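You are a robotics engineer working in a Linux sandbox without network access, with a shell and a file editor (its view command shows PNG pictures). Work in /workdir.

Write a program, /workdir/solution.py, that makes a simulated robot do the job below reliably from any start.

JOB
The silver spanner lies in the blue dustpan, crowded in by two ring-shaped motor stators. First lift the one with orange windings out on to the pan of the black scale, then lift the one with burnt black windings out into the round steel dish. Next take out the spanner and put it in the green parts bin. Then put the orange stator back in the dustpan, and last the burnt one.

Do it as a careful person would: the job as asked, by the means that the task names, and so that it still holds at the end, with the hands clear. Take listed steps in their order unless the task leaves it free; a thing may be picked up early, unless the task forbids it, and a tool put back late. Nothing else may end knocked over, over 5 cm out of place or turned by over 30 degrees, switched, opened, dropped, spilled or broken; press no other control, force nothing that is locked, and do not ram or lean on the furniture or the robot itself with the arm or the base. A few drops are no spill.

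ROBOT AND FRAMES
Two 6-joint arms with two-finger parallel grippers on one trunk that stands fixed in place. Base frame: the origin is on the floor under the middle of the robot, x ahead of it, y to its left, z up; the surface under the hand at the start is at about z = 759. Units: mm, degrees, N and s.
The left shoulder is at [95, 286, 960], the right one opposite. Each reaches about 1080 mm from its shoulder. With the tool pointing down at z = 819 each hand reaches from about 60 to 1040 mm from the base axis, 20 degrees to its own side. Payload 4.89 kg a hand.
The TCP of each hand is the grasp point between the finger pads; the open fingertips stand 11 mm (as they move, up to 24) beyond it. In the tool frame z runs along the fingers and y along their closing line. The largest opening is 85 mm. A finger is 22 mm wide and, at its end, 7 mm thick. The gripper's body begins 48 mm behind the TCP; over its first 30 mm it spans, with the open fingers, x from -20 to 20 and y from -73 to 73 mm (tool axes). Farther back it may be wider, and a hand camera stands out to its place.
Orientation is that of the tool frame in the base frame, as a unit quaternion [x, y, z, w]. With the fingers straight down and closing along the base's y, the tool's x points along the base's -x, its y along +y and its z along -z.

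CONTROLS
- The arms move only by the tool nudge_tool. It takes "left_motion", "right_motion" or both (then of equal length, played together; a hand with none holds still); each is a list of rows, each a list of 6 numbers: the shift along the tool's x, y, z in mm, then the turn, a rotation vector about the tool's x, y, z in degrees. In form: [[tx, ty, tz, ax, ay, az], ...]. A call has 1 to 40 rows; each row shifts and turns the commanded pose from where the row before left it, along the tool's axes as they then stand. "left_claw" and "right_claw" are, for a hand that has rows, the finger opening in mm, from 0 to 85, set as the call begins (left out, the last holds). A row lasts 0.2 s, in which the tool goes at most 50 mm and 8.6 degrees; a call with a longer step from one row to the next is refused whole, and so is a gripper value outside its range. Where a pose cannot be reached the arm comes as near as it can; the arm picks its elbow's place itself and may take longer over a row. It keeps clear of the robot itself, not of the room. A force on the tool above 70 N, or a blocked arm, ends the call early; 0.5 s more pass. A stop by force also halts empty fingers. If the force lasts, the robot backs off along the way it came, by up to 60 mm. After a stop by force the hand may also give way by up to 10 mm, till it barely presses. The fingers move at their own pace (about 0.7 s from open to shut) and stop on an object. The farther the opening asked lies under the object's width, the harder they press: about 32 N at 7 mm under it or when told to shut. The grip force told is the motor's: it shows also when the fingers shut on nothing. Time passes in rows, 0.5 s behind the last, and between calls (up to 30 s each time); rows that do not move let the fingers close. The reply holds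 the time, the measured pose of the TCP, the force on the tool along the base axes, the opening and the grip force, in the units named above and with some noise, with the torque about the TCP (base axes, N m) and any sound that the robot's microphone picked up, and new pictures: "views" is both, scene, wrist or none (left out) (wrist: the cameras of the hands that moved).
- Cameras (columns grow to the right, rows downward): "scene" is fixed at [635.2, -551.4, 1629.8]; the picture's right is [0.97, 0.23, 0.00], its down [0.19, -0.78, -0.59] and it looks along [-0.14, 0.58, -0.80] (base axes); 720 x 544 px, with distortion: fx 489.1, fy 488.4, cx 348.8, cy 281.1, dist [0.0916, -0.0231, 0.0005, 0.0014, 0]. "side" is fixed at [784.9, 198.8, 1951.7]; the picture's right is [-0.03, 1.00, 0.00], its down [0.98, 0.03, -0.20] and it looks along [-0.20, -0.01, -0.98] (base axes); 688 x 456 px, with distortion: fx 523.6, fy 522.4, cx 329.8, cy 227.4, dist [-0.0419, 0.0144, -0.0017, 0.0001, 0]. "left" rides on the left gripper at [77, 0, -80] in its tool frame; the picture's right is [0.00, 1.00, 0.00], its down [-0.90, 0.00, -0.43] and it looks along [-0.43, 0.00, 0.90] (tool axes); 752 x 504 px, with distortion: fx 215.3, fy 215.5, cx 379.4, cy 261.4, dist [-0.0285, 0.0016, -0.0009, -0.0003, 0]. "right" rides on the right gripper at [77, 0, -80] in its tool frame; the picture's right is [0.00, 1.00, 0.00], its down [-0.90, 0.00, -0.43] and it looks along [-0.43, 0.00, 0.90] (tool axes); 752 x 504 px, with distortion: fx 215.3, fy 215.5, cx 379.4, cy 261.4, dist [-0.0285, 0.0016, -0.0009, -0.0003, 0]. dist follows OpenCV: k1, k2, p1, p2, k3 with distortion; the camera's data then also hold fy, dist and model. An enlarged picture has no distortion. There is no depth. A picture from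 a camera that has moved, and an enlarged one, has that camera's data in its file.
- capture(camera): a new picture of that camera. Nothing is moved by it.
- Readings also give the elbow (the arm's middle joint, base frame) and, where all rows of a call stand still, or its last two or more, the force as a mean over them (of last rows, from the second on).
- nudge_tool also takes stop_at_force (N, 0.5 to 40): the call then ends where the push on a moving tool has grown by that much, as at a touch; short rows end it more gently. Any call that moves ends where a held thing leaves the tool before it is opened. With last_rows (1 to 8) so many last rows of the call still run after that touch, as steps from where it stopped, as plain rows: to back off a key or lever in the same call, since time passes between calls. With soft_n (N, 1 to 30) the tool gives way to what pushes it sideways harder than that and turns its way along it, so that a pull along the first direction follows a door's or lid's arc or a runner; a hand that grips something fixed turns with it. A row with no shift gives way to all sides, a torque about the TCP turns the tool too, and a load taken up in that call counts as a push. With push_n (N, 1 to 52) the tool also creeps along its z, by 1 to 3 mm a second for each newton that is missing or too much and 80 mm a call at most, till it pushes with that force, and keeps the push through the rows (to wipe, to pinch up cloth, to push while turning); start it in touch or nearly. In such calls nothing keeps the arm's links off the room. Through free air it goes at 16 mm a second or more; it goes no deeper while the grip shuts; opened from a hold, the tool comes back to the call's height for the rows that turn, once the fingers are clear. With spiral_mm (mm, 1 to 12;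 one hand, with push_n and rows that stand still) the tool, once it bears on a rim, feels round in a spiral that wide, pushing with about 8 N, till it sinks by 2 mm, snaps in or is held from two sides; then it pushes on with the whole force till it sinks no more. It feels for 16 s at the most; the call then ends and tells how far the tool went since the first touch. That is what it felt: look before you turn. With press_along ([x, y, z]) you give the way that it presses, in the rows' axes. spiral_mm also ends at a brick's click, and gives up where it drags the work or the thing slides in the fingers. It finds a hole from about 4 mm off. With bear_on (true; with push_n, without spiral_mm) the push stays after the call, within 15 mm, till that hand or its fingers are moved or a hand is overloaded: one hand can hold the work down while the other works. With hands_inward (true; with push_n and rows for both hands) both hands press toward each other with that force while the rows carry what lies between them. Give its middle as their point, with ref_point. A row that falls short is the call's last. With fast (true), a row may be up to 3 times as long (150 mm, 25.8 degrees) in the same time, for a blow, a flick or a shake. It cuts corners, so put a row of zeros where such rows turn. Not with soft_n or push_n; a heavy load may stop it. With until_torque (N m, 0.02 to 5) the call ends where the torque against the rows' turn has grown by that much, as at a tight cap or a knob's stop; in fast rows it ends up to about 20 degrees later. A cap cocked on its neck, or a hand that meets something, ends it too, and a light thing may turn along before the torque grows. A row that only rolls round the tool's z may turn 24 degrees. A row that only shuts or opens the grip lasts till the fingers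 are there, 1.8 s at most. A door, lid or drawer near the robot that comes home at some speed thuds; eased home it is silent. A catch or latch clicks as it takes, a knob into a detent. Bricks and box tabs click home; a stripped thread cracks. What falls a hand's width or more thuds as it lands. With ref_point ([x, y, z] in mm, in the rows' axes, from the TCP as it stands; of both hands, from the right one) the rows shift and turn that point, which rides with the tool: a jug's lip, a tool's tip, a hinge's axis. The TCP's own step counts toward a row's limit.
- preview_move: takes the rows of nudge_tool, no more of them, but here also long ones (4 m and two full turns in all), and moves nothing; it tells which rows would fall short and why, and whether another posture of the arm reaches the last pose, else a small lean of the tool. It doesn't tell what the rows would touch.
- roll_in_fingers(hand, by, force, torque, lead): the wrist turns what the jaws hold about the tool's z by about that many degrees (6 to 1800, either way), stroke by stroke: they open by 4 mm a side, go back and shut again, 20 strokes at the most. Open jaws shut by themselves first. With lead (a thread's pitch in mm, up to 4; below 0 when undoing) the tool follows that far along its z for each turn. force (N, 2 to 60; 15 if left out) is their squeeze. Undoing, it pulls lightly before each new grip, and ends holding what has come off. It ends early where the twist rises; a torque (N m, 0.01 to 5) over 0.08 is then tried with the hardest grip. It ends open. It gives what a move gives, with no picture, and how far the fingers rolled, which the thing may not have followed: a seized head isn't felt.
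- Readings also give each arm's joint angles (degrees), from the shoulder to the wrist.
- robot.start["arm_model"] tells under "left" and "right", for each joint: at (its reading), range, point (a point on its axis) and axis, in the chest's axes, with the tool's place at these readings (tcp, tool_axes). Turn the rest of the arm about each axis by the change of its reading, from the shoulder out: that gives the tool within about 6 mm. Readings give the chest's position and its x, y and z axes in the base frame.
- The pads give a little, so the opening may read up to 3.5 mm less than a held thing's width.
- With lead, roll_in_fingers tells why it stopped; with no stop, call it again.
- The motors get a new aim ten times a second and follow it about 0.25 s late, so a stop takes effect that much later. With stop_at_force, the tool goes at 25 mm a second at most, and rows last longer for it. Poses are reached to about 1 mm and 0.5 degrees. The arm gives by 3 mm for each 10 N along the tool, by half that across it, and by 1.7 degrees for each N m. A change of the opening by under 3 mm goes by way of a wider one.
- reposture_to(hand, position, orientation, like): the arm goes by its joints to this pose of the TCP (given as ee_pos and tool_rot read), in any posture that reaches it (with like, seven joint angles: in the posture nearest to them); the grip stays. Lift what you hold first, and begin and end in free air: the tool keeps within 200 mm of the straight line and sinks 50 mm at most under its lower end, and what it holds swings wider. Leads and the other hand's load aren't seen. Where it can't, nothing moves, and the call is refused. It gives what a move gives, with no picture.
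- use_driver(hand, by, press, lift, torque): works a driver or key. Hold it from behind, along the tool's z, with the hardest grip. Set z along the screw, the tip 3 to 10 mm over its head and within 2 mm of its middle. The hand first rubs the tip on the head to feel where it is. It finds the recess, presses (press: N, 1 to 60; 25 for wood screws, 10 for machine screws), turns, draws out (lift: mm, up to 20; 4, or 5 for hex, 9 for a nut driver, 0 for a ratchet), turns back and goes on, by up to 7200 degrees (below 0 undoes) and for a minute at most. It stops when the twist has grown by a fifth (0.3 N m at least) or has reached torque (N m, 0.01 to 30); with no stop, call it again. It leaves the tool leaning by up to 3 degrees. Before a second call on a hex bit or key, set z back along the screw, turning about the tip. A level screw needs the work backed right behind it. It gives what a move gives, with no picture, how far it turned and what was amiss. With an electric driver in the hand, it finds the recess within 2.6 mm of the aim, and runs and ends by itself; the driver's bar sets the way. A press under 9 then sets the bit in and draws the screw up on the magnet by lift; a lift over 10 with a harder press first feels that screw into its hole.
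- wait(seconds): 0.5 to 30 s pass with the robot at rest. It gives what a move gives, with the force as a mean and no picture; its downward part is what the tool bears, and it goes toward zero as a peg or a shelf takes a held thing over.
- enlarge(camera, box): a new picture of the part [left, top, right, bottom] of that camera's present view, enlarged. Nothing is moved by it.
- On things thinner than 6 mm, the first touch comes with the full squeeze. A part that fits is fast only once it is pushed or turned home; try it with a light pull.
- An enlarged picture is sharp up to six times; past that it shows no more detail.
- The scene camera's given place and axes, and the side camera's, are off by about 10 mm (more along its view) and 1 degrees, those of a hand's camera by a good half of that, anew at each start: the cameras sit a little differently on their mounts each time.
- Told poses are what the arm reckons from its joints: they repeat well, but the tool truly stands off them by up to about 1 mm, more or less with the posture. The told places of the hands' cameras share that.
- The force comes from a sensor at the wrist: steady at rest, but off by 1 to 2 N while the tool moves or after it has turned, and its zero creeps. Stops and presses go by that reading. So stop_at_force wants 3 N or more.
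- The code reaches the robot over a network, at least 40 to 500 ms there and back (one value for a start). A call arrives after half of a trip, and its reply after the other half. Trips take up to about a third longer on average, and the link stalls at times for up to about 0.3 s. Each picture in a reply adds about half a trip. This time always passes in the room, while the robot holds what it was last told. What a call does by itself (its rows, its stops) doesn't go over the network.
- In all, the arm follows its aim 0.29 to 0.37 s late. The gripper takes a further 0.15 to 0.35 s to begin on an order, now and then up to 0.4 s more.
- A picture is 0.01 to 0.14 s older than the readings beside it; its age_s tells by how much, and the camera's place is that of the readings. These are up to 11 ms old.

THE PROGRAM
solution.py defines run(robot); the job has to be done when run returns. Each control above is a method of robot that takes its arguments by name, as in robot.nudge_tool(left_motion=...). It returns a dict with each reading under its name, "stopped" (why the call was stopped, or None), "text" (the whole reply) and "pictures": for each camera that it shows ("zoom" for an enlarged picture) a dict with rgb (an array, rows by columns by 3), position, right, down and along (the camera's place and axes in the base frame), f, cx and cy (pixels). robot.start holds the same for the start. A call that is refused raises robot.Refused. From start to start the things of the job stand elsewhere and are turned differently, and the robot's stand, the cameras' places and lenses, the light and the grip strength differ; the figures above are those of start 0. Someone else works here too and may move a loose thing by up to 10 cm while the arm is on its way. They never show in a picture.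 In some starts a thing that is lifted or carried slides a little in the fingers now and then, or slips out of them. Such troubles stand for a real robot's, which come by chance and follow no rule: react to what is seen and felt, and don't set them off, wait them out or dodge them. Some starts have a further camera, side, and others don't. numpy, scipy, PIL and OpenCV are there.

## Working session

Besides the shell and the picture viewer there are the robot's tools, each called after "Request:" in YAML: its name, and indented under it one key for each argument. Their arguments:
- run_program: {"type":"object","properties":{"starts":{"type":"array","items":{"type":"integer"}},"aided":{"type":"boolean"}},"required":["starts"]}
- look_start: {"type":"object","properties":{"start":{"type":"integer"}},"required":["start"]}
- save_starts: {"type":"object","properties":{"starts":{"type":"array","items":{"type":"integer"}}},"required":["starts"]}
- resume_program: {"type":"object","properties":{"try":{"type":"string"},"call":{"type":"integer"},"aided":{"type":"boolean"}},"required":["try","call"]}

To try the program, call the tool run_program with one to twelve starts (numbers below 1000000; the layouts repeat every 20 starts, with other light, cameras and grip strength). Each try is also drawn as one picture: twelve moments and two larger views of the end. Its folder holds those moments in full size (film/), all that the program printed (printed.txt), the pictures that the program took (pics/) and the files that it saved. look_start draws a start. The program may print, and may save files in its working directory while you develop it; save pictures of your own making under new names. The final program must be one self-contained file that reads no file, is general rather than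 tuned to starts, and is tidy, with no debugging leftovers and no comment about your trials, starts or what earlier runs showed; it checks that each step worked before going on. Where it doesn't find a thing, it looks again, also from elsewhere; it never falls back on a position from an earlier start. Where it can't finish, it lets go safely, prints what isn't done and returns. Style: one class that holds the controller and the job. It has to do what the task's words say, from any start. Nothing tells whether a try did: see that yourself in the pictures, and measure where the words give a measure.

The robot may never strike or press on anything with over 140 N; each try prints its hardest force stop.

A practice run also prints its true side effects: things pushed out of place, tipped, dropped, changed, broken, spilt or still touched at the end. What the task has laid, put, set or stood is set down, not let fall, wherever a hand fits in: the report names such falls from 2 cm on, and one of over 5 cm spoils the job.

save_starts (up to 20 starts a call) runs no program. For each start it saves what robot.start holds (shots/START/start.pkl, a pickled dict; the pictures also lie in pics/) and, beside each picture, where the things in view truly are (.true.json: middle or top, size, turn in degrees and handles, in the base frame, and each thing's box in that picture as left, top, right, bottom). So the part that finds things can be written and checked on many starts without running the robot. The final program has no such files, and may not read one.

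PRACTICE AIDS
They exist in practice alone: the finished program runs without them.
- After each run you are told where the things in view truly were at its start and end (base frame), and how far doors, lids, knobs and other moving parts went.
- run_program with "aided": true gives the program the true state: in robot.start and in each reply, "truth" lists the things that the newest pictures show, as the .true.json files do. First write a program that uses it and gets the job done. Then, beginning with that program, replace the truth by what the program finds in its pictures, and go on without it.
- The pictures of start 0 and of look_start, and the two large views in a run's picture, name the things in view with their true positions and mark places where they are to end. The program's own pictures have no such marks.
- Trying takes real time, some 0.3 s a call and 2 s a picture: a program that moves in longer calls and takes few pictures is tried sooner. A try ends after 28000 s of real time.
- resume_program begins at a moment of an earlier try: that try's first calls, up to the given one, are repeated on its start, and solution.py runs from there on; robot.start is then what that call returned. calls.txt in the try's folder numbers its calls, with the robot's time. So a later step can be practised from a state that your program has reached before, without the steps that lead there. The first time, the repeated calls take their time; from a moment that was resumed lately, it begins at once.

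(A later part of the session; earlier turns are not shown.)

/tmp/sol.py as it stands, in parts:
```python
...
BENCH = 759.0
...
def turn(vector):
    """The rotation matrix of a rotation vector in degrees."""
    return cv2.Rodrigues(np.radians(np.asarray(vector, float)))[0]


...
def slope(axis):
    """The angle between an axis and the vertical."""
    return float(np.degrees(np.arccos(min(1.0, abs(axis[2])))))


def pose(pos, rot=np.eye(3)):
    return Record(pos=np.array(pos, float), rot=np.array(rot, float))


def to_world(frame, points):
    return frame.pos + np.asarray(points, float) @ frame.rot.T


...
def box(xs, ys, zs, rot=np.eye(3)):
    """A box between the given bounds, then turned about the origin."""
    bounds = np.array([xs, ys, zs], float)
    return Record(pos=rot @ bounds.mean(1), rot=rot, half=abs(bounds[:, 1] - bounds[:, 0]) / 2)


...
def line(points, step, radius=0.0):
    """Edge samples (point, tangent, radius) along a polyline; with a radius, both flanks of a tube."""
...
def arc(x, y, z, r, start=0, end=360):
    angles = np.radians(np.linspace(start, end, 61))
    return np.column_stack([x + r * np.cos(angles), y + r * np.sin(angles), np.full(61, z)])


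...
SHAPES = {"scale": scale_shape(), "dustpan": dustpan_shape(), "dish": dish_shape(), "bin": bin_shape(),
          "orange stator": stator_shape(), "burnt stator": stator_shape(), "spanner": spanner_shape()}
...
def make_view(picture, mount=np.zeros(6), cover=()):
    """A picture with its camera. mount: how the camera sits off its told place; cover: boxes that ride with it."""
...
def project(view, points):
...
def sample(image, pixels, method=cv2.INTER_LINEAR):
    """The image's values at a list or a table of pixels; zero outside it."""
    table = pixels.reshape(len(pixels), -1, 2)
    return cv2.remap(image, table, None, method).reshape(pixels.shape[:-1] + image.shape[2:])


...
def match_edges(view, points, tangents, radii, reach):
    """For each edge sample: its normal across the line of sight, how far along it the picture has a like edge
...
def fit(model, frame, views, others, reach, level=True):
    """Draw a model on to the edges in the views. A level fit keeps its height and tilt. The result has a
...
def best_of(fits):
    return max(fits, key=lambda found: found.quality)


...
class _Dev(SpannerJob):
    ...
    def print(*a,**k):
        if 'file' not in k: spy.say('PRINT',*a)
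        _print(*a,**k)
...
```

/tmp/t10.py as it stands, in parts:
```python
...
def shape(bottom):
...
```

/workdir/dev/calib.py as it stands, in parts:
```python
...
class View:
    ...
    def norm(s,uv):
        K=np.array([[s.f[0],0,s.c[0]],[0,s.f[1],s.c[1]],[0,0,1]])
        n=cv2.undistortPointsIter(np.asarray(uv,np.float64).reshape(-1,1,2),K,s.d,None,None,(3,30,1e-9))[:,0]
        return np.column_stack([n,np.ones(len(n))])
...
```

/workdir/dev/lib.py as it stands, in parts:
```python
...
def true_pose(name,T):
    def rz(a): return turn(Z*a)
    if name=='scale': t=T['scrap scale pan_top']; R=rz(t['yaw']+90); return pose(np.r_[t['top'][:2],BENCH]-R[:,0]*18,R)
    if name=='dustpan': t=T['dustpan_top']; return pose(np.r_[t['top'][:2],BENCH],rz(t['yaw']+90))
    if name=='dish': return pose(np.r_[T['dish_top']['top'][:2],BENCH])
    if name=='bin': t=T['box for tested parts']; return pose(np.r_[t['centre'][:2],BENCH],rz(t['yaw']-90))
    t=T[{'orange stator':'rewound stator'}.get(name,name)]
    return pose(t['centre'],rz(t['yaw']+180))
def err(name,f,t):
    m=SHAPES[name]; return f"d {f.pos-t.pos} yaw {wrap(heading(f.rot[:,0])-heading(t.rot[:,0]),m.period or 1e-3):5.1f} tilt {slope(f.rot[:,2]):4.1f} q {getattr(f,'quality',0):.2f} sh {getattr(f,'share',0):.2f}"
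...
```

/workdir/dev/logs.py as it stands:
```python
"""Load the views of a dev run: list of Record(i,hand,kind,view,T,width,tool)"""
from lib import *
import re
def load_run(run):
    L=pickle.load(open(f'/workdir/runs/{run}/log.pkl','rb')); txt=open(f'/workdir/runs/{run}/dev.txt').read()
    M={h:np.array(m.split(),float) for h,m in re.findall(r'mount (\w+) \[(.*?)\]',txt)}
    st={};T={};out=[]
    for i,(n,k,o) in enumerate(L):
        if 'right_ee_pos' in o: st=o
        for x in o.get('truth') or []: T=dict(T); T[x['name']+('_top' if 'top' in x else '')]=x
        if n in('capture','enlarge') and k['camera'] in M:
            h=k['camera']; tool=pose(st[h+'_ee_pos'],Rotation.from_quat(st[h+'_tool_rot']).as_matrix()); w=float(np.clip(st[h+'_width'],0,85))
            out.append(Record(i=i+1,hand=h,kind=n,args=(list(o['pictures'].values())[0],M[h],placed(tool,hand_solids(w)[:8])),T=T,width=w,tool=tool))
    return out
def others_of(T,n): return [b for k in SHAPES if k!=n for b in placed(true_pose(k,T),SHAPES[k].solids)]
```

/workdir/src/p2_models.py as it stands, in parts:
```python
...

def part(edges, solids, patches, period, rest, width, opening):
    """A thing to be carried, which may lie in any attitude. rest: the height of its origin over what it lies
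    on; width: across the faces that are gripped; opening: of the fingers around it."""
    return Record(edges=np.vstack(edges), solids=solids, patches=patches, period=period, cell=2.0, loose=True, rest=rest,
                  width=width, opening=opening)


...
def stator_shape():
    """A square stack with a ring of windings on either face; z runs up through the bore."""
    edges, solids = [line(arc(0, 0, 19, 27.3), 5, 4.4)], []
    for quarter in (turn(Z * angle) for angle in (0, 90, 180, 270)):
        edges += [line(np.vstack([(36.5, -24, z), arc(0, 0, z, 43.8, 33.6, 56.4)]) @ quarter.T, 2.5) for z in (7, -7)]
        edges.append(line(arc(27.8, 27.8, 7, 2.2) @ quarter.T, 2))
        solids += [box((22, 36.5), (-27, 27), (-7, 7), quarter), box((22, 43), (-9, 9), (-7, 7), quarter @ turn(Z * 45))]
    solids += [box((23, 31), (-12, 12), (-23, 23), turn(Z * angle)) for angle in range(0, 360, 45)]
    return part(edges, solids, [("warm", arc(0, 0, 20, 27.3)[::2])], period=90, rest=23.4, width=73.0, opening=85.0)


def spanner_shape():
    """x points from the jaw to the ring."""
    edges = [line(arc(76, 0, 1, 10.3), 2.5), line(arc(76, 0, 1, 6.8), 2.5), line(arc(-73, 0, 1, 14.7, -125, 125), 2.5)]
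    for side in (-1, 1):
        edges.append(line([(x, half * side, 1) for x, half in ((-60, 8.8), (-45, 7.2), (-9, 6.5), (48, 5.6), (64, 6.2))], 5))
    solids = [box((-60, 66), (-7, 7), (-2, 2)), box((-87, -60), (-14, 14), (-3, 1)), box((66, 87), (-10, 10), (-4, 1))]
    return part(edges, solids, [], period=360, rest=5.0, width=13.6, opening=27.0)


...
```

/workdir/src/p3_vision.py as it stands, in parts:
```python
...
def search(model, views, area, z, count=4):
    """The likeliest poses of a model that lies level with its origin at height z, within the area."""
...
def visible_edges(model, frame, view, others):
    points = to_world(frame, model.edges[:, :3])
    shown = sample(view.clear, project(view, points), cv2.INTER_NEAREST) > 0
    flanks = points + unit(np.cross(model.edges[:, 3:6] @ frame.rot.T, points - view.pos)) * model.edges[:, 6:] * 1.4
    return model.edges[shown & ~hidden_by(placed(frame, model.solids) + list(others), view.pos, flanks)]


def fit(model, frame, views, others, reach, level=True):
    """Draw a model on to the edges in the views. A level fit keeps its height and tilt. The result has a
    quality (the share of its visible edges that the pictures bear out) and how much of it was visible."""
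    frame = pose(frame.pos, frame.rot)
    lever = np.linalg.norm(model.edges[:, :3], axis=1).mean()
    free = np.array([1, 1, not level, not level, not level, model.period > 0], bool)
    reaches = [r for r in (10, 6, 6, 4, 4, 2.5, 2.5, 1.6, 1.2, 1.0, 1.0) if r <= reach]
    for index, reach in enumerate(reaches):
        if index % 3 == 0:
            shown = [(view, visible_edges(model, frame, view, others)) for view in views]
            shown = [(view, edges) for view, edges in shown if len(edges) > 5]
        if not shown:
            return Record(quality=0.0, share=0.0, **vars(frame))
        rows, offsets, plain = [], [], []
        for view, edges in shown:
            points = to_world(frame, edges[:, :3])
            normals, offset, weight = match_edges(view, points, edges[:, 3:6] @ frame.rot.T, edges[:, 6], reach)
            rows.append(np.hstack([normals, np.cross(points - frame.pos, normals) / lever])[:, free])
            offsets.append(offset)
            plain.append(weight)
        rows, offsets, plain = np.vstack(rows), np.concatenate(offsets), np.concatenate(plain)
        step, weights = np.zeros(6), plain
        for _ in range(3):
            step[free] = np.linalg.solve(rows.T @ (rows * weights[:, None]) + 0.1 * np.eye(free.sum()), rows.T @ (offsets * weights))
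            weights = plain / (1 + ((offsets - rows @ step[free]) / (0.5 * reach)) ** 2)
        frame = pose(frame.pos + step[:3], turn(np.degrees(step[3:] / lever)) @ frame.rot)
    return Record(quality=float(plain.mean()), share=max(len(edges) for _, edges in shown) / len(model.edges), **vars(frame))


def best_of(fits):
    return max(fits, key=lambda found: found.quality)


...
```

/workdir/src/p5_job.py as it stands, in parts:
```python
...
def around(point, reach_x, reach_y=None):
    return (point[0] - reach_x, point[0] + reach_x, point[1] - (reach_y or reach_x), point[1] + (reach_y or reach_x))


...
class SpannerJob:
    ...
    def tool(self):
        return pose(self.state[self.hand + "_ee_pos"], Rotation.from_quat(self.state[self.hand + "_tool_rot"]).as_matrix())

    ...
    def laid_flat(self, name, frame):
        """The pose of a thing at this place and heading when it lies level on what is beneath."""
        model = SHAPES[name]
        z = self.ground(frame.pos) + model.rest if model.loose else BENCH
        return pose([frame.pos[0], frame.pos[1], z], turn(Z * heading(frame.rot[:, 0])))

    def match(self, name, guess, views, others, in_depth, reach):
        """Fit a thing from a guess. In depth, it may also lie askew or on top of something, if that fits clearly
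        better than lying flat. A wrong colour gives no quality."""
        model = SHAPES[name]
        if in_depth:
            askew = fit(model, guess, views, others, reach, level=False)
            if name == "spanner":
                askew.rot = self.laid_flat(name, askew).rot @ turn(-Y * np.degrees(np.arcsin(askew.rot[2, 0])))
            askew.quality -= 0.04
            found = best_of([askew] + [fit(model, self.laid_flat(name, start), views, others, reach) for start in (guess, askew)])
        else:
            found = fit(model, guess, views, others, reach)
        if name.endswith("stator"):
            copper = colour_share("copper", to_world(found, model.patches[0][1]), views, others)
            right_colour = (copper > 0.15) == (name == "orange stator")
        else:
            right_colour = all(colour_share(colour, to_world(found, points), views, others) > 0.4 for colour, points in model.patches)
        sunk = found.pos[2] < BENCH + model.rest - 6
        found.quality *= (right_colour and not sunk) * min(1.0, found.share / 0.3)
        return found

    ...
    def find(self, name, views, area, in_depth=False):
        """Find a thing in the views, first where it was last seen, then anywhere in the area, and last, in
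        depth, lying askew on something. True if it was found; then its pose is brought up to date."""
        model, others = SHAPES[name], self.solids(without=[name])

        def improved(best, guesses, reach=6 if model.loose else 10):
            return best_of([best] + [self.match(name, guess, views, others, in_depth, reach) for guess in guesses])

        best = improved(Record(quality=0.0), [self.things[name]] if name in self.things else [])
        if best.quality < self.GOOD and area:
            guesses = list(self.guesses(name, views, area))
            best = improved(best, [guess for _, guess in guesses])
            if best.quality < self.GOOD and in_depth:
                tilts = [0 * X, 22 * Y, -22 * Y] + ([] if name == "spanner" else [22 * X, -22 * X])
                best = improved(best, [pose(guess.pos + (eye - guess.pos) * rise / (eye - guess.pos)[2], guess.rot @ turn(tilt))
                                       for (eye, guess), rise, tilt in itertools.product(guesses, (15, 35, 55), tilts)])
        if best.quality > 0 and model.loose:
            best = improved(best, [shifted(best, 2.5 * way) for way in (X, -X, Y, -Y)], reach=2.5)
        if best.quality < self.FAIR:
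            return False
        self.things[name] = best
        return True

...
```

View /workdir/view/a.png

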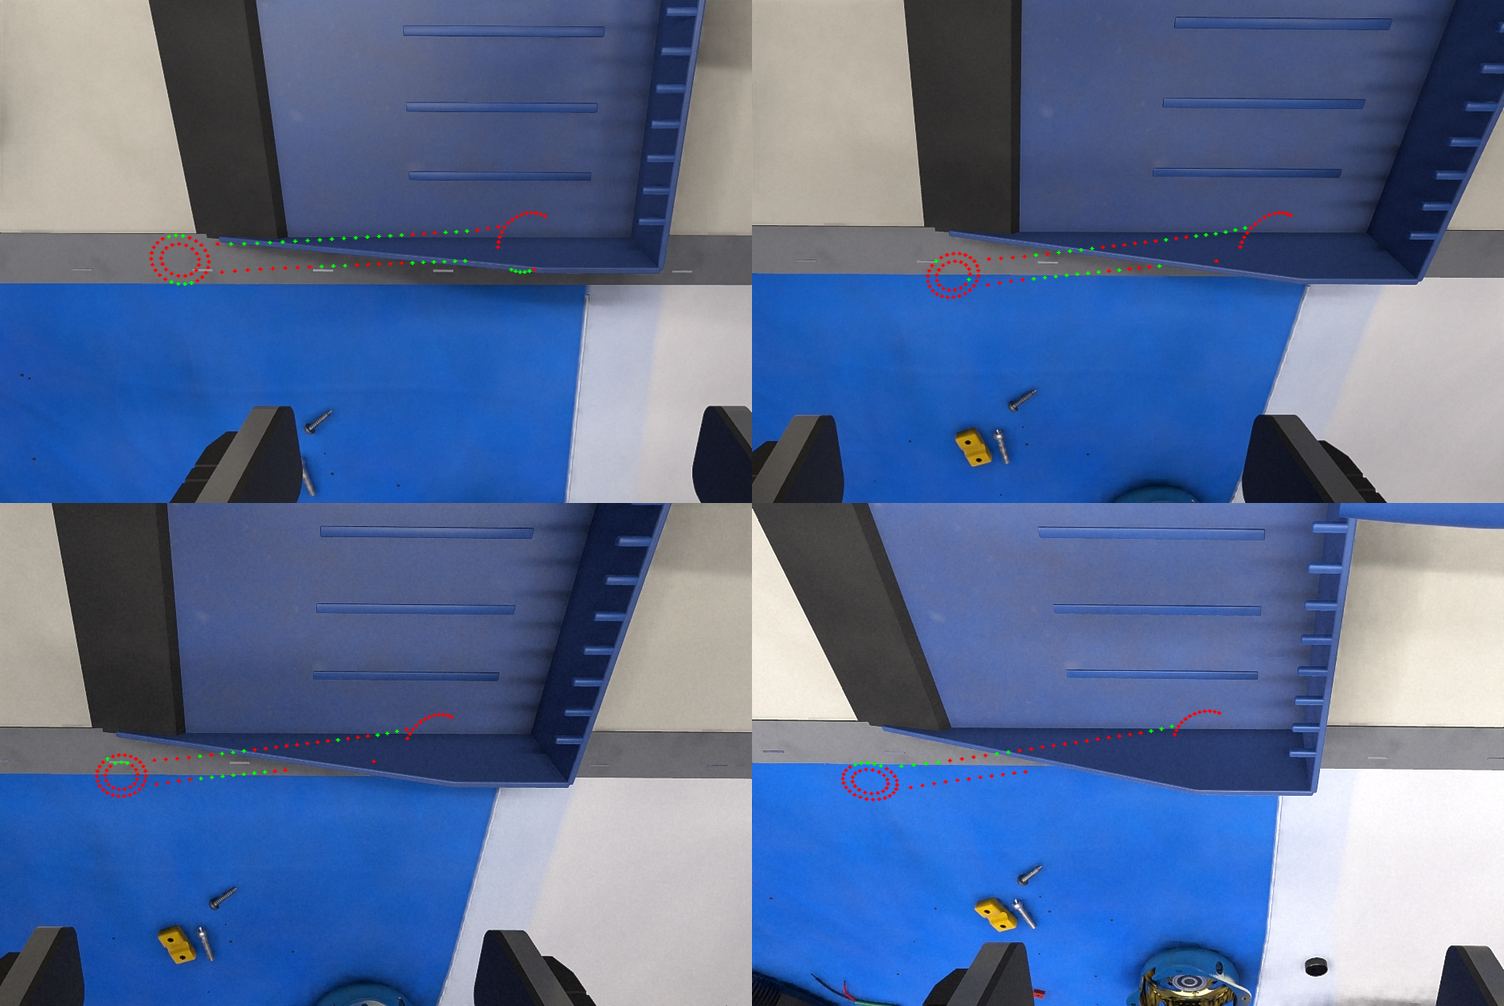

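```bash
cd /workdir; cat > /tmp/t12.py <<'E'
import sys; sys.path.insert(0,'dev')
from logs import *
ims=[]; m=SHAPES['spanner']
for run in('008_start115','008_start101'):
    D=[d for d in load_run(run) if d.kind=='enlarge' and np.linalg.norm((true_pose('spanner',d.T).pos-d.tool.pos)[:2])<62 and d.width>30 and d.width!=73 and true_pose('burnt stator',d.T).pos[2]>790]
    for d in (D[0],D[2],D[-1]):
        v=make_view(*d.args); t=true_pose('spanner',d.T); o=others_of(d.T,'spanner')
        f=best_of([fit(m,pose(t.pos,t.rot@turn(Z*a)),[v],o,6) for a in(0,180)]); print(d.i,err('spanner',f,t))
        # rectified
        xs,ys=np.meshgrid(np.arange(-100,100,.15),np.arange(-22,22,.15)); P=to_world(f,np.dstack([xs,ys,np.ones_like(xs)]))
        im=sample(v.rgb,project(v,P))[...,::-1].copy()
        e=m.edges; W=to_world(f,e[:,:3]); n,off,w=match_edges(v,W,e[:,3:6]@f.rot.T,e[:,6],1.0)
        for p,k in zip(e,w): cv2.circle(im,(int((p[0]+100)/.15),int((p[1]+22)/.15)),2,(0,255,0) if k>.4 else (0,0,255),-1)
        ims.append(im)
cv2.imwrite('view/a.png',np.vstack(ims))
E
python /tmp/t12.py
```

```text
93 d [-0.76  1.62  0.  ] yaw  -1.2 tilt  0.0 q 0.75 sh 0.95
100 d [-1.64  1.49  0.  ] yaw   0.2 tilt  0.0 q 0.65 sh 1.00
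129 d [0.38 1.77 0.  ] yaw  -0.9 tilt  0.0 q 0.76 sh 1.00
91 d [-0.26 -0.82  0.  ] yaw  -1.2 tilt  0.0 q 0.75 sh 1.00
98 d [-0.35 -1.65  0.  ] yaw  -0.4 tilt  0.0 q 0.81 sh 1.00
114 d [0.04 0.6  0.  ] yaw  -1.1 tilt  0.0 q 0.76 sh 1.00
```

View /workdir/view/a.png

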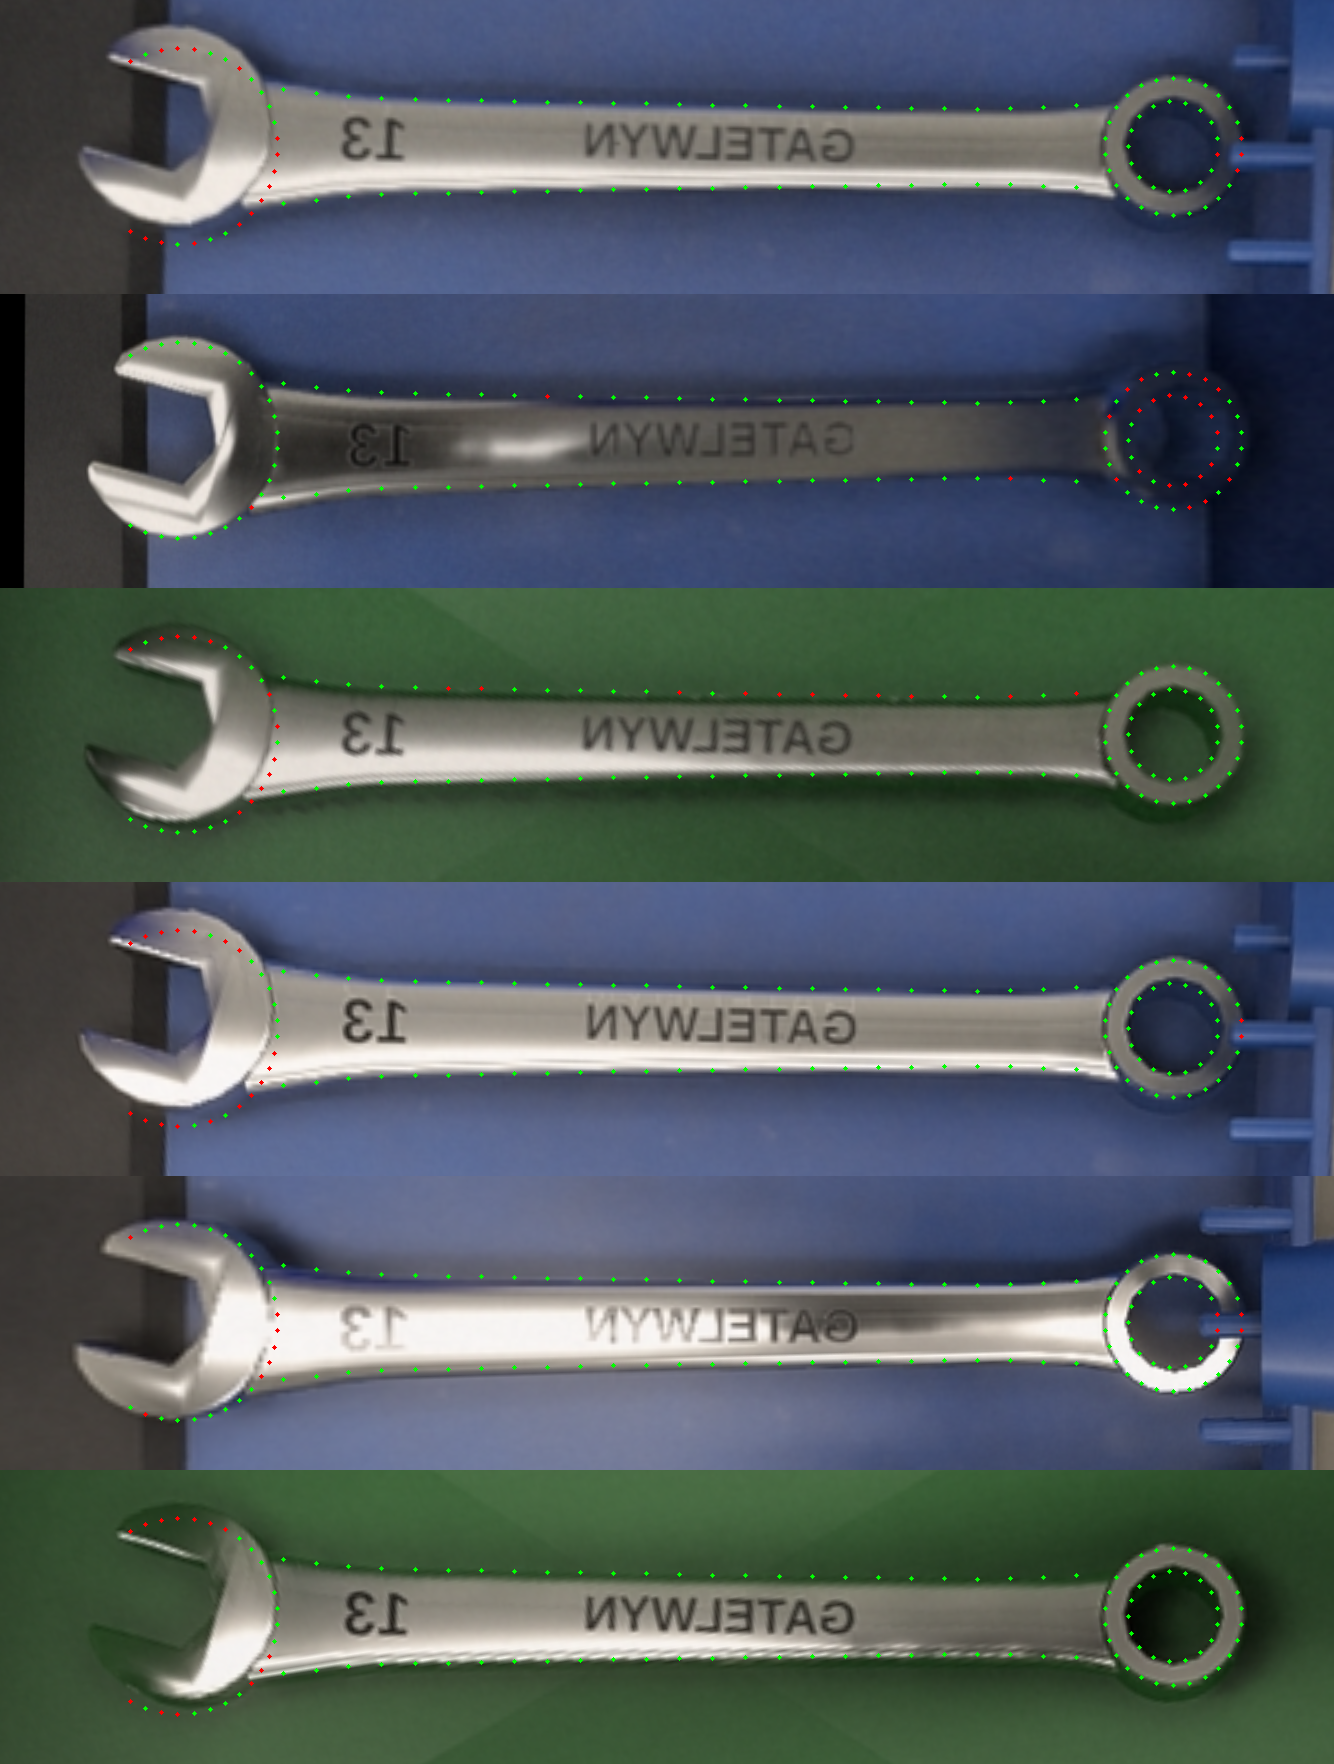

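```bash
cd /workdir; cat > /tmp/t13.py <<'E'
import sys; sys.path.insert(0,'dev')
from logs import *
m=SHAPES['spanner']
def fit3(edges,t,V,o):
    pos=np.zeros(3)
    for reach in(3,2.5,2,1.5,1,1,.8,.8):
        A=[];b=[];W=[]
        for v in V:
            P=to_world(t,edges[:,:3]+pos); n,off,w=match_edges(v,P,edges[:,3:6]@t.rot.T,edges[:,6],reach); A.append(n@t.rot);b.append(off);W.append(w)
        A=np.vstack(A);b=np.concatenate(b);W=np.concatenate(W); w=W
        for _ in range(3):
            s=np.linalg.solve(A.T@(A*w[:,None])+.05*np.eye(3),A.T@(b*w)); w=W/(1+((b-A@s)/(.5*reach))**2)
        pos+=s
    return pos,W.mean()
for s in(101,105,108,112,115,117):
    run=f'008_start{s}'
    D=[d for d in load_run(run) if d.kind=='enlarge' and np.linalg.norm((true_pose('spanner',d.T).pos-d.tool.pos)[:2])<62 and d.width>30 and true_pose('burnt stator',d.T).pos[2]>790]
    for grp in (D[:3],D[-2:]):
        V=[make_view(*d.args) for d in grp]; t=true_pose('spanner',grp[0].T); o=others_of(grp[0].T,'spanner')
        if fit(m,pose(t.pos,t.rot@turn(Z*180)),V,o,6).quality>fit(m,t,V,o,6).quality: t.rot=t.rot@turn(Z*180)
        out=f'{s} z{t.pos[2]:.0f} tilt {grp[0].T["spanner"]["tilt"]}'
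        for nm,e in(('jaw',line(arc(-73,0,0,14.7,-125,125),1.5)),('ringo',line(arc(76,0,0,10.3),1.5)),('ringi',line(arc(76,0,0,6.8),1.5)),
            ('sh1',np.vstack([line([(-45,7.2*k,0),(-9,6.5*k,0)],2) for k in(1,-1)])),('sh2',np.vstack([line([(10,6.2*k,0),(48,5.6*k,0)],2) for k in(1,-1)]))):
            p,q=fit3(e,t,V,o); out+=f' | {nm} {p[0]:4.1f} {p[1]:4.1f} {p[2]:4.1f} {q:.2f}'
        print(out)
E
python /tmp/t13.py
```

```text
101 z768 tilt 1 | jaw -0.5 -0.2  4.8 0.78 | ringo -1.4 -0.4  4.0 0.81 | ringi -1.6 -0.4  4.9 0.80 | sh1 -18.7  0.2 -0.5 0.81 | sh2 -21.3  0.5  2.0 0.90
101 z767 tilt 1 | jaw  0.0 -1.4  1.2 0.79 | ringo  0.4 -1.1  4.1 0.96 | ringi  1.1 -3.2 -6.3 0.60 | sh1 -19.2  1.7  3.5 0.82 | sh2 -22.4 -0.1 -0.1 0.74
105 z768 tilt 1 | jaw  0.2 -1.3  3.9 0.82 | ringo -0.3 -1.6  3.1 0.80 | ringi -0.5 -1.5  4.1 0.82 | sh1 -15.9  0.2  1.7 0.75 | sh2 -18.9 -0.8  0.3 0.96
105 z767 tilt 1 | jaw -0.6 -1.6  0.9 0.79 | ringo -0.2 -1.1  0.6 0.64 | ringi  2.1 -2.5 -6.5 0.50 | sh1 -16.1 -1.0 -2.6 0.88 | sh2 -22.9 -2.4 -3.3 0.84
108 z768 tilt 1 | jaw  0.0  0.4  4.7 0.80 | ringo  0.8 -1.3 -0.4 0.62 | ringi -0.2  0.1  3.4 0.71 | sh1 -11.9  0.1 -2.8 0.69 | sh2 -31.2  2.4  5.2 0.91
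108 z767 tilt 1 | jaw -0.3  1.1  0.8 0.78 | ringo  0.2  0.0  4.4 0.96 | ringi  0.4 -0.2 -3.8 0.50 | sh1 -28.5  2.3 -1.6 0.52 | sh2 -42.1  1.4 -0.9 0.83
112 z768 tilt 1 | jaw  0.5 -1.1  2.0 0.71 | ringo  1.5 -1.1  0.9 0.63 | ringi  1.1 -1.2  1.4 0.59 | sh1 -16.9  0.2 -1.4 0.71 | sh2 -8.6 -1.9 -6.1 0.96
112 z767 tilt 1 | jaw -1.1 -1.6  1.5 0.82 | ringo -1.3 -2.9  4.5 0.97 | ringi -2.7  0.6  6.0 0.43 | sh1 -23.2 -0.1  0.7 0.77 | sh2 -33.3 -1.1  0.5 0.91
115 z768 tilt 1 | jaw  1.3  0.3  4.6 0.77 | ringo  1.8 -1.4  0.3 0.64 | ringi  0.9 -0.2  3.2 0.70 | sh1 -13.9  2.2  3.8 0.87 | sh2 -31.1  2.2  5.2 0.93
115 z767 tilt 1 | jaw  0.9 -0.4  1.5 0.75 | ringo  0.9  0.6  5.5 0.88 | ringi  0.8  0.8 -2.4 0.53 | sh1 -23.9 -0.7 -5.9 0.66 | sh2 -39.2 -1.3 -6.1 0.86
117 z768 tilt 1 | jaw  0.9  0.8  4.7 0.76 | ringo  0.6 -0.0  2.4 0.68 | ringi  0.2  0.4  3.7 0.67 | sh1 -2.1 -1.1 -6.2 0.86 | sh2 -24.4  2.5  4.6 0.93
117 z767 tilt 1 | jaw  0.3  0.0  0.6 0.84 | ringo  0.4  1.3  4.8 0.96 | ringi  1.9  1.0 -4.9 0.50 | sh1 -28.9  1.2 -3.0 0.53 | sh2 -46.4  1.6 -0.4 0.88
```

```bash
cd /workdir; python - <<'E'
p='src/p2_models.py'; s=open(p).read()
s=s.replace('''def part(edges, solids, patches, period, rest, width, opening):
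    """A thing to be carried, which may lie in any attitude. rest: the height of its origin over what it lies
    on; width: across the faces that are gripped; opening: of the fingers around it."""
    return Record(edges=np.vstack(edges), solids=solids, patches=patches, period=period, cell=2.0, loose=True, rest=rest,
                  width=width, opening=opening)''','''def part(edges, solids, patches, period, tilt_axes, rest, width, opening):
    """A thing to be carried. tilt_axes: about which it may lie askew; rest: the height of its origin over what
    it lies on; width: across the faces that are gripped; opening: of the fingers around it."""
    return Record(edges=np.vstack(edges), solids=solids, patches=patches, period=period, cell=2.0, loose=True,
                  tilt_axes=tilt_axes, rest=rest, width=width, opening=opening)''')
s=s.replace('period=90, rest=23.4, width=73.0, opening=85.0)','period=90, tilt_axes=[X, Y],\n                rest=23.4, width=73.0, opening=85.0)')
s=s.replace('period=360, rest=5.0,','period=360, tilt_axes=[Y], rest=5.3,')
s=s.replace("edges = [line(arc(76, 0, 1, 10.3), 2.5), line(arc(76, 0, 1, 6.8), 2.5), line(arc(-73, 0, 1, 14.7, -125, 125), 2.5)]","edges = [line(arc(76, 0, 4.3, 10.3), 2.5), line(arc(76, 0, 4.3, 6.8), 2.5), line(arc(-73, 0, 3, 14.7, -125, 125), 2.5)]")
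s=s.replace("box((-87, -60), (-14, 14), (-3, 1)), box((66, 87), (-10, 10), (-4, 1))]","box((-87, -60), (-14, 14), (-3, 3)), box((66, 87), (-10, 10), (-4, 4))]")
open(p,'w').write(s)
p='src/p3_vision.py'; s=open(p).read()
a=s.index('def fit('); b=s.index('def best_of')
s=s[:a]+'''def fit(model, frame, views, others, reach, askew=False):
    """Draw a model on to the edges in the views; its height and tilt stay unless it may lie askew. The result
    has a quality: the share of its edges that the pictures bear out, with hidden ones counting a little."""
    frame = pose(frame.pos, frame.rot)
    lever = np.linalg.norm(model.edges[:, :3], axis=1).mean()
    reaches = [r for r in (10, 6, 6, 4, 4, 2.5, 2.5, 1.6, 1.2, 1.0, 1.0) if r <= reach]
    for index, reach in enumerate(reaches):
        if index % 3 == 0:
            shown = [(view, visible_edges(model, frame, view, others)) for view in views]
            shown = [(view, edges) for view, edges in shown if len(edges) > 5]
        if not shown:
            return Record(quality=0.0, share=0.0, **vars(frame))
        shifts = np.array([X, Y, Z] if askew else [X, Y])
        turns = np.array([Z * (model.period > 0)] + [frame.rot @ axis for axis in (model.tilt_axes if askew else [])]) / lever
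        rows, offsets, plain = [], [], []
        for view, edges in shown:
            points = to_world(frame, edges[:, :3])
            normals, offset, weight = match_edges(view, points, edges[:, 3:6] @ frame.rot.T, edges[:, 6], reach)
            rows.append(np.hstack([normals @ shifts.T, np.cross(points - frame.pos, normals) @ turns.T]))
            offsets.append(offset)
            plain.append(weight)
        rows, offsets, plain = np.vstack(rows), np.concatenate(offsets), np.concatenate(plain)
        weights = plain
        for _ in range(3):
            step = np.linalg.solve(rows.T @ (rows * weights[:, None]) + 0.1 * np.eye(rows.shape[1]), rows.T @ (offsets * weights))
            weights = plain / (1 + ((offsets - rows @ step) / (0.5 * reach)) ** 2)
        frame = pose(frame.pos + step[:len(shifts)] @ shifts, turn(np.degrees(step[len(shifts):] @ turns)) @ frame.rot)
    return Record(quality=float(plain.mean()), share=max(len(edges) for _, edges in shown) / len(model.edges), **vars(frame))


'''+s[b:]
open(p,'w').write(s)
p='src/p5_job.py'; s=open(p).read()
s=s.replace('''            askew = fit(model, guess, views, others, reach, level=False)
            if name == "spanner":
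                askew.rot = self.laid_flat(name, askew).rot @ turn(-Y * np.degrees(np.arcsin(askew.rot[2, 0])))
''','''            askew = fit(model, guess, views, others, reach, askew=True)
''')
s=s.replace('''tilts = [0 * X, 22 * Y, -22 * Y] + ([] if name == "spanner" else [22 * X, -22 * X])''','''tilts = [0 * X] + [angle * axis for axis in model.tilt_axes for angle in (22, -22)]''')
open(p,'w').write(s)
E
cat > /tmp/t14.py <<'E'
import sys; sys.path.insert(0,'dev')
from logs import *
m=SHAPES['spanner']
for s in(101,103,105,108,110,112,115,117):
    run=f'008_start{s}'; A=load_run(run)
    near=lambda d:np.linalg.norm((true_pose('spanner',d.T).pos-d.tool.pos)[:2])
    W=[d for d in A if d.kind=='capture' and near(d)<130 and d.width>80 and d.i>24]
    D=[d for d in A if d.kind=='enlarge' and near(d)<62 and d.width>30 and true_pose('burnt stator',d.T).pos[2]>790]
    out=f'{s}'
    for grp,deep in ((W[:1],0),(W[:2],0),(W[3:5],0),(D[:2],1),(D[2:3],0),(D[-2:],1)):
        if not grp: continue
        V=[make_view(*d.args) for d in grp]; t=true_pose('spanner',grp[0].T); o=others_of(grp[0].T,'spanner')
        f=best_of([fit(m,pose(t.pos+j,t.rot@turn(Z*a)),V,o,6) for a in(0,180) for j in (0,2*X,-2*X)])
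        out+=f' | {(f.pos-t.pos)[0]:4.1f} {(f.pos-t.pos)[1]:4.1f} q {f.quality:.2f} s {f.share:.2f}'
        if deep: g=fit(m,f,V,o,6,True); out+=f' deep {g.quality:.2f} dz {g.pos[2]-t.pos[2]:.1f} t {slope(g.rot[:,2]):.0f}'
        elif grp[0].kind=='capture':
            R=[fit(m,g,V,o,6) for v in V for g in search(m,[v],around(t.pos,200),BENCH+8,6)]; R=[r for r in R if np.linalg.norm(r.pos-t.pos)>15]
            r=best_of(R); out+=f' riv {r.quality:.2f} s {r.share:.2f}'
    print(out)
E
python /tmp/t14.py
```

```text
101 | -0.2 -0.2 q 0.56 s 1.00 riv 0.53 s 0.39 |  0.0  0.2 q 0.60 s 1.00 riv 0.59 s 0.36 | -0.8 -0.1 q 0.56 s 0.90 riv 0.62 s 0.36 |  0.3 -1.4 q 0.80 s 1.00 deep 0.79 dz -1.0 t 1 | -0.2 -1.5 q 0.88 s 1.00 |  0.1  0.4 q 0.77 s 1.00 deep 0.78 dz -0.6 t 0
103 |  0.0  0.1 q 0.55 s 1.00 riv 0.48 s 0.50 |  0.0  0.2 q 0.62 s 1.00 riv 0.61 s 0.36 | -0.0  0.0 q 0.63 s 0.90 riv 0.54 s 0.35
105 |  0.8 -0.6 q 0.60 s 0.98 riv 0.45 s 0.53 |  1.0 -0.9 q 0.57 s 1.00 riv 0.44 s 0.40 |  0.5 -0.6 q 0.61 s 0.90 riv 0.52 s 0.36 |  0.8 -0.5 q 0.77 s 1.00 deep 0.79 dz -0.4 t 1 |  1.3 -0.5 q 0.81 s 0.98 |  1.3  0.1 q 0.80 s 1.00 deep 0.81 dz -1.2 t 1
108 | -0.9 -0.6 q 0.58 s 0.98 riv 0.41 s 0.53 | -0.5 -0.5 q 0.55 s 1.00 riv 0.41 s 0.53 | -1.3 -0.3 q 0.58 s 0.90 riv 0.53 s 0.36 | -0.6 -0.2 q 0.76 s 1.00 deep 0.76 dz -0.4 t 1 | -1.5 -1.0 q 0.68 s 1.00 | -0.4  0.7 q 0.78 s 1.00 deep 0.80 dz -1.0 t 1
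110 |  0.8  0.8 q 0.63 s 0.97 riv 0.51 s 0.53 |  0.7  0.5 q 0.61 s 0.98 riv 0.48 s 0.53 |  0.2  0.8 q 0.63 s 0.88 riv 0.57 s 0.34
112 | -0.4 -0.2 q 0.56 s 1.00 riv 0.46 s 0.45 |  0.1  0.4 q 0.56 s 1.00 riv 0.43 s 0.53 |  0.2  0.8 q 0.58 s 0.88 riv 0.55 s 0.54 | -0.2  0.6 q 0.76 s 0.98 deep 0.76 dz -1.2 t 0 |  2.2 -0.4 q 0.87 s 0.97 |  2.0  0.7 q 0.77 s 1.00 deep 0.81 dz -0.9 t 1
115 | -0.2  1.0 q 0.59 s 0.95 riv 0.51 s 0.32 | -0.3  0.6 q 0.58 s 0.98 riv 0.50 s 0.34 | -1.0  0.6 q 0.58 s 0.88 riv 0.48 s 0.34 | -0.4  0.9 q 0.78 s 0.98 deep 0.79 dz -0.2 t 1 | -1.6  1.1 q 0.67 s 1.00 |  0.2  1.2 q 0.76 s 1.00 deep 0.77 dz -0.7 t 1
117 | -1.1 -0.2 q 0.60 s 0.97 riv 0.41 s 0.61 | -1.0 -0.2 q 0.60 s 1.00 riv 0.47 s 0.55 | -0.3  0.2 q 0.60 s 1.00 riv 0.51 s 0.46 | -0.8  0.1 q 0.79 s 1.00 deep 0.80 dz -0.1 t 1 | -2.5 -1.1 q 0.73 s 1.00 |  0.2  0.8 q 0.79 s 1.00 deep 0.81 dz -0.9 t 1
```

```bash
cd /workdir; python - <<'E'
import pickle
L=pickle.load(open('runs/008_start110/log.pkl','rb'))
last=None
for i,(n,k,o) in enumerate(L[:125]):
    for t in o.get('truth') or []:
        if t['name'].startswith('box for') and i>60: print(i+1,n,o.get('time_s'),t['centre'],o.get('left_ee_pos'))
E
grep "find bin" runs/008_start110/dev.txt | cut -c1-150 | head -20; cat runs/008_start110/calls.txt | sed -n 108,120p | cut -c1-150
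```

```text
62 enlarge None [720.0, 605.0, 821.0] None
63 nudge_tool 134.3 [720.0, 605.0, 821.0] [644.2, 0.5, 948.8]
64 capture None [720.0, 605.0, 821.0] None
65 enlarge None [720.0, 605.0, 821.0] None
66 preview_move None [720.0, 605.0, 821.0] None
67 nudge_tool 141.2 [720.0, 605.0, 821.0] [652.3, 45.6, 854.8]
68 capture None [720.0, 605.0, 821.0] None
69 enlarge None [720.0, 605.0, 821.0] None
70 nudge_tool 143.6 [720.0, 605.0, 821.0] [654.1, 44.9, 840.4]
71 nudge_tool 147.3 [720.0, 605.0, 821.0] [653.0, 45.1, 786.6]
72 nudge_tool 149.8 [720.0, 605.0, 821.0] [652.9, 44.9, 786.7]
73 nudge_tool 154.4 [720.0, 605.0, 821.0] [703.8, 307.7, 873.9]
74 capture None [720.0, 605.0, 821.0] None
75 nudge_tool 161.9 [720.0, 605.0, 821.0] [702.9, 305.4, 881.9]
76 capture None [720.0, 605.0, 821.0] None
77 nudge_tool 169.6 [720.0, 605.0, 821.0] [703.4, 306.0, 889.8]
78 capture None [720.0, 605.0, 821.0] None
79 nudge_tool 177.6 [720.0, 605.0, 821.0] [703.1, 304.1, 897.9]
80 capture None [720.0, 605.0, 821.0] None
81 nudge_tool 183.9 [720.0, 605.0, 821.0] [651.0, 46.2, 906.2]
82 nudge_tool 186.0 [720.0, 605.0, 821.0] [653.2, 44.4, 837.1]
83 nudge_tool 189.2 [720.0, 605.0, 821.0] [653.7, 44.8, 799.0]
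84 nudge_tool 191.1 [720.0, 605.0, 821.0] [653.7, 44.8, 799.0]
85 nudge_tool 193.2 [720.0, 605.0, 821.0] [652.9, 44.4, 949.3]
86 nudge_tool 195.7 [720.0, 605.0, 821.0] [693.4, 260.9, 949.8]
87 capture None [720.0, 605.0, 821.0] None
88 nudge_tool 198.1 [720.0, 605.0, 821.0] [693.3, 350.8, 949.8]
89 capture None [720.0, 605.0, 821.0] None
90 nudge_tool 201.3 [720.0, 605.0, 821.0] [644.1, 89.3, 948.7]
91 capture None [720.0, 605.0, 821.0] None
92 enlarge None [720.0, 605.0, 821.0] None
93 nudge_tool 204.3 [720.0, 605.0, 821.0] [644.0, 0.1, 948.8]
94 capture None [720.0, 605.0, 821.0] None
95 enlarge None [720.0, 605.0, 821.0] None
96 preview_move None [720.0, 605.0, 821.0] None
97 nudge_tool 211.2 [720.0, 605.0, 821.0] [654.7, 45.9, 854.9]
98 capture None [720.0, 605.0, 821.0] None
99 enlarge None [720.0, 605.0, 821.0] None
100 nudge_tool 213.4 [720.0, 605.0, 821.0] [653.8, 45.5, 840.1]
101 nudge_tool 217.1 [720.0, 605.0, 821.0] [653.9, 45.5, 786.0]
102 nudge_tool 219.2 [720.0, 605.0, 821.0] [653.9, 45.3, 786.3]
103 nudge_tool 223.7 [720.0, 605.0, 821.0] [702.8, 307.5, 874.5]
104 capture None [720.0, 605.0, 821.0] None
105 nudge_tool 228.3 [720.0, 605.0, 821.0] [702.8, 304.5, 882.5]
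106 capture None [720.0, 605.0, 821.0] None
107 nudge_tool 230.9 [720.0, 605.0, 821.0] [703.4, 304.0, 846.9]
108 nudge_tool 234.8 [720.0, 605.0, 821.0] [703.3, 303.6, 796.8]
109 nudge_tool 236.7 [720.0, 605.0, 821.0] [703.2, 303.6, 796.8]
110 nudge_tool 238.9 [720.0, 605.0, 821.0] [703.5, 303.9, 949.3]
111 nudge_tool 242.8 [720.0, 605.0, 821.0] [693.7, 348.6, 948.7]
112 capture None [720.0, 605.0, 821.0] None
113 enlarge None [720.0, 605.0, 821.0] None
114 nudge_tool 245.8 [720.0, 605.0, 821.0] [693.5, 258.0, 948.7]
115 capture None [720.0, 605.0, 821.0] None
116 enlarge None [720.0, 605.0, 821.0] None
117 nudge_tool 250.7 [788.0, 641.0, 821.0] [710.2, 559.2, 948.2]
118 capture None [788.0, 641.0, 821.0] None
119 nudge_tool 253.2 [788.0, 641.0, 821.0] [709.7, 650.4, 948.7]
120 capture None [788.0, 641.0, 821.0] None
121 nudge_tool 256.5 [788.0, 641.0, 821.0] [777.4, 688.0, 948.8]
122 capture None [788.0, 641.0, 821.0] None
123 nudge_tool 259.0 [788.0, 641.0, 821.0] [778.0, 599.2, 949.7]
124 capture None [788.0, 641.0, 821.0] None
125 nudge_tool 262.9 [788.0, 641.0, 821.0] [400.5, 561.2, 1079.2]
[ 23   43.7] find bin n4  OK q 0.82 sh 0.30 rival 0.50 tried 16 err [-0.3 -0.   0. ] yaw 0.3 tilt 0 2.7s
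[120  253.2] find bin n2  OK q 0.59 sh 0.48 rival 0.46 tried 9 err [-0.2  2.7  0. ] yaw 0.4 tilt 0 0.9s
[124  259.0] find bin n2  OK q 0.64 sh 0.65 rival 0.00 tried 1 err [-0.5  2.1  0. ] yaw 0.4 tilt 0 0.1s
108 236.7 s nudge_tool
109 238.9 s nudge_tool
110 242.8 s nudge_tool
111 243.1 s capture
112 243.5 s enlarge
113 245.8 s nudge_tool
114 246.0 s capture
115 246.5 s enlarge
116 250.7 s nudge_tool
117 250.9 s capture
118 253.2 s nudge_tool
119 253.4 s capture
120 256.5 s nudge_tool
```

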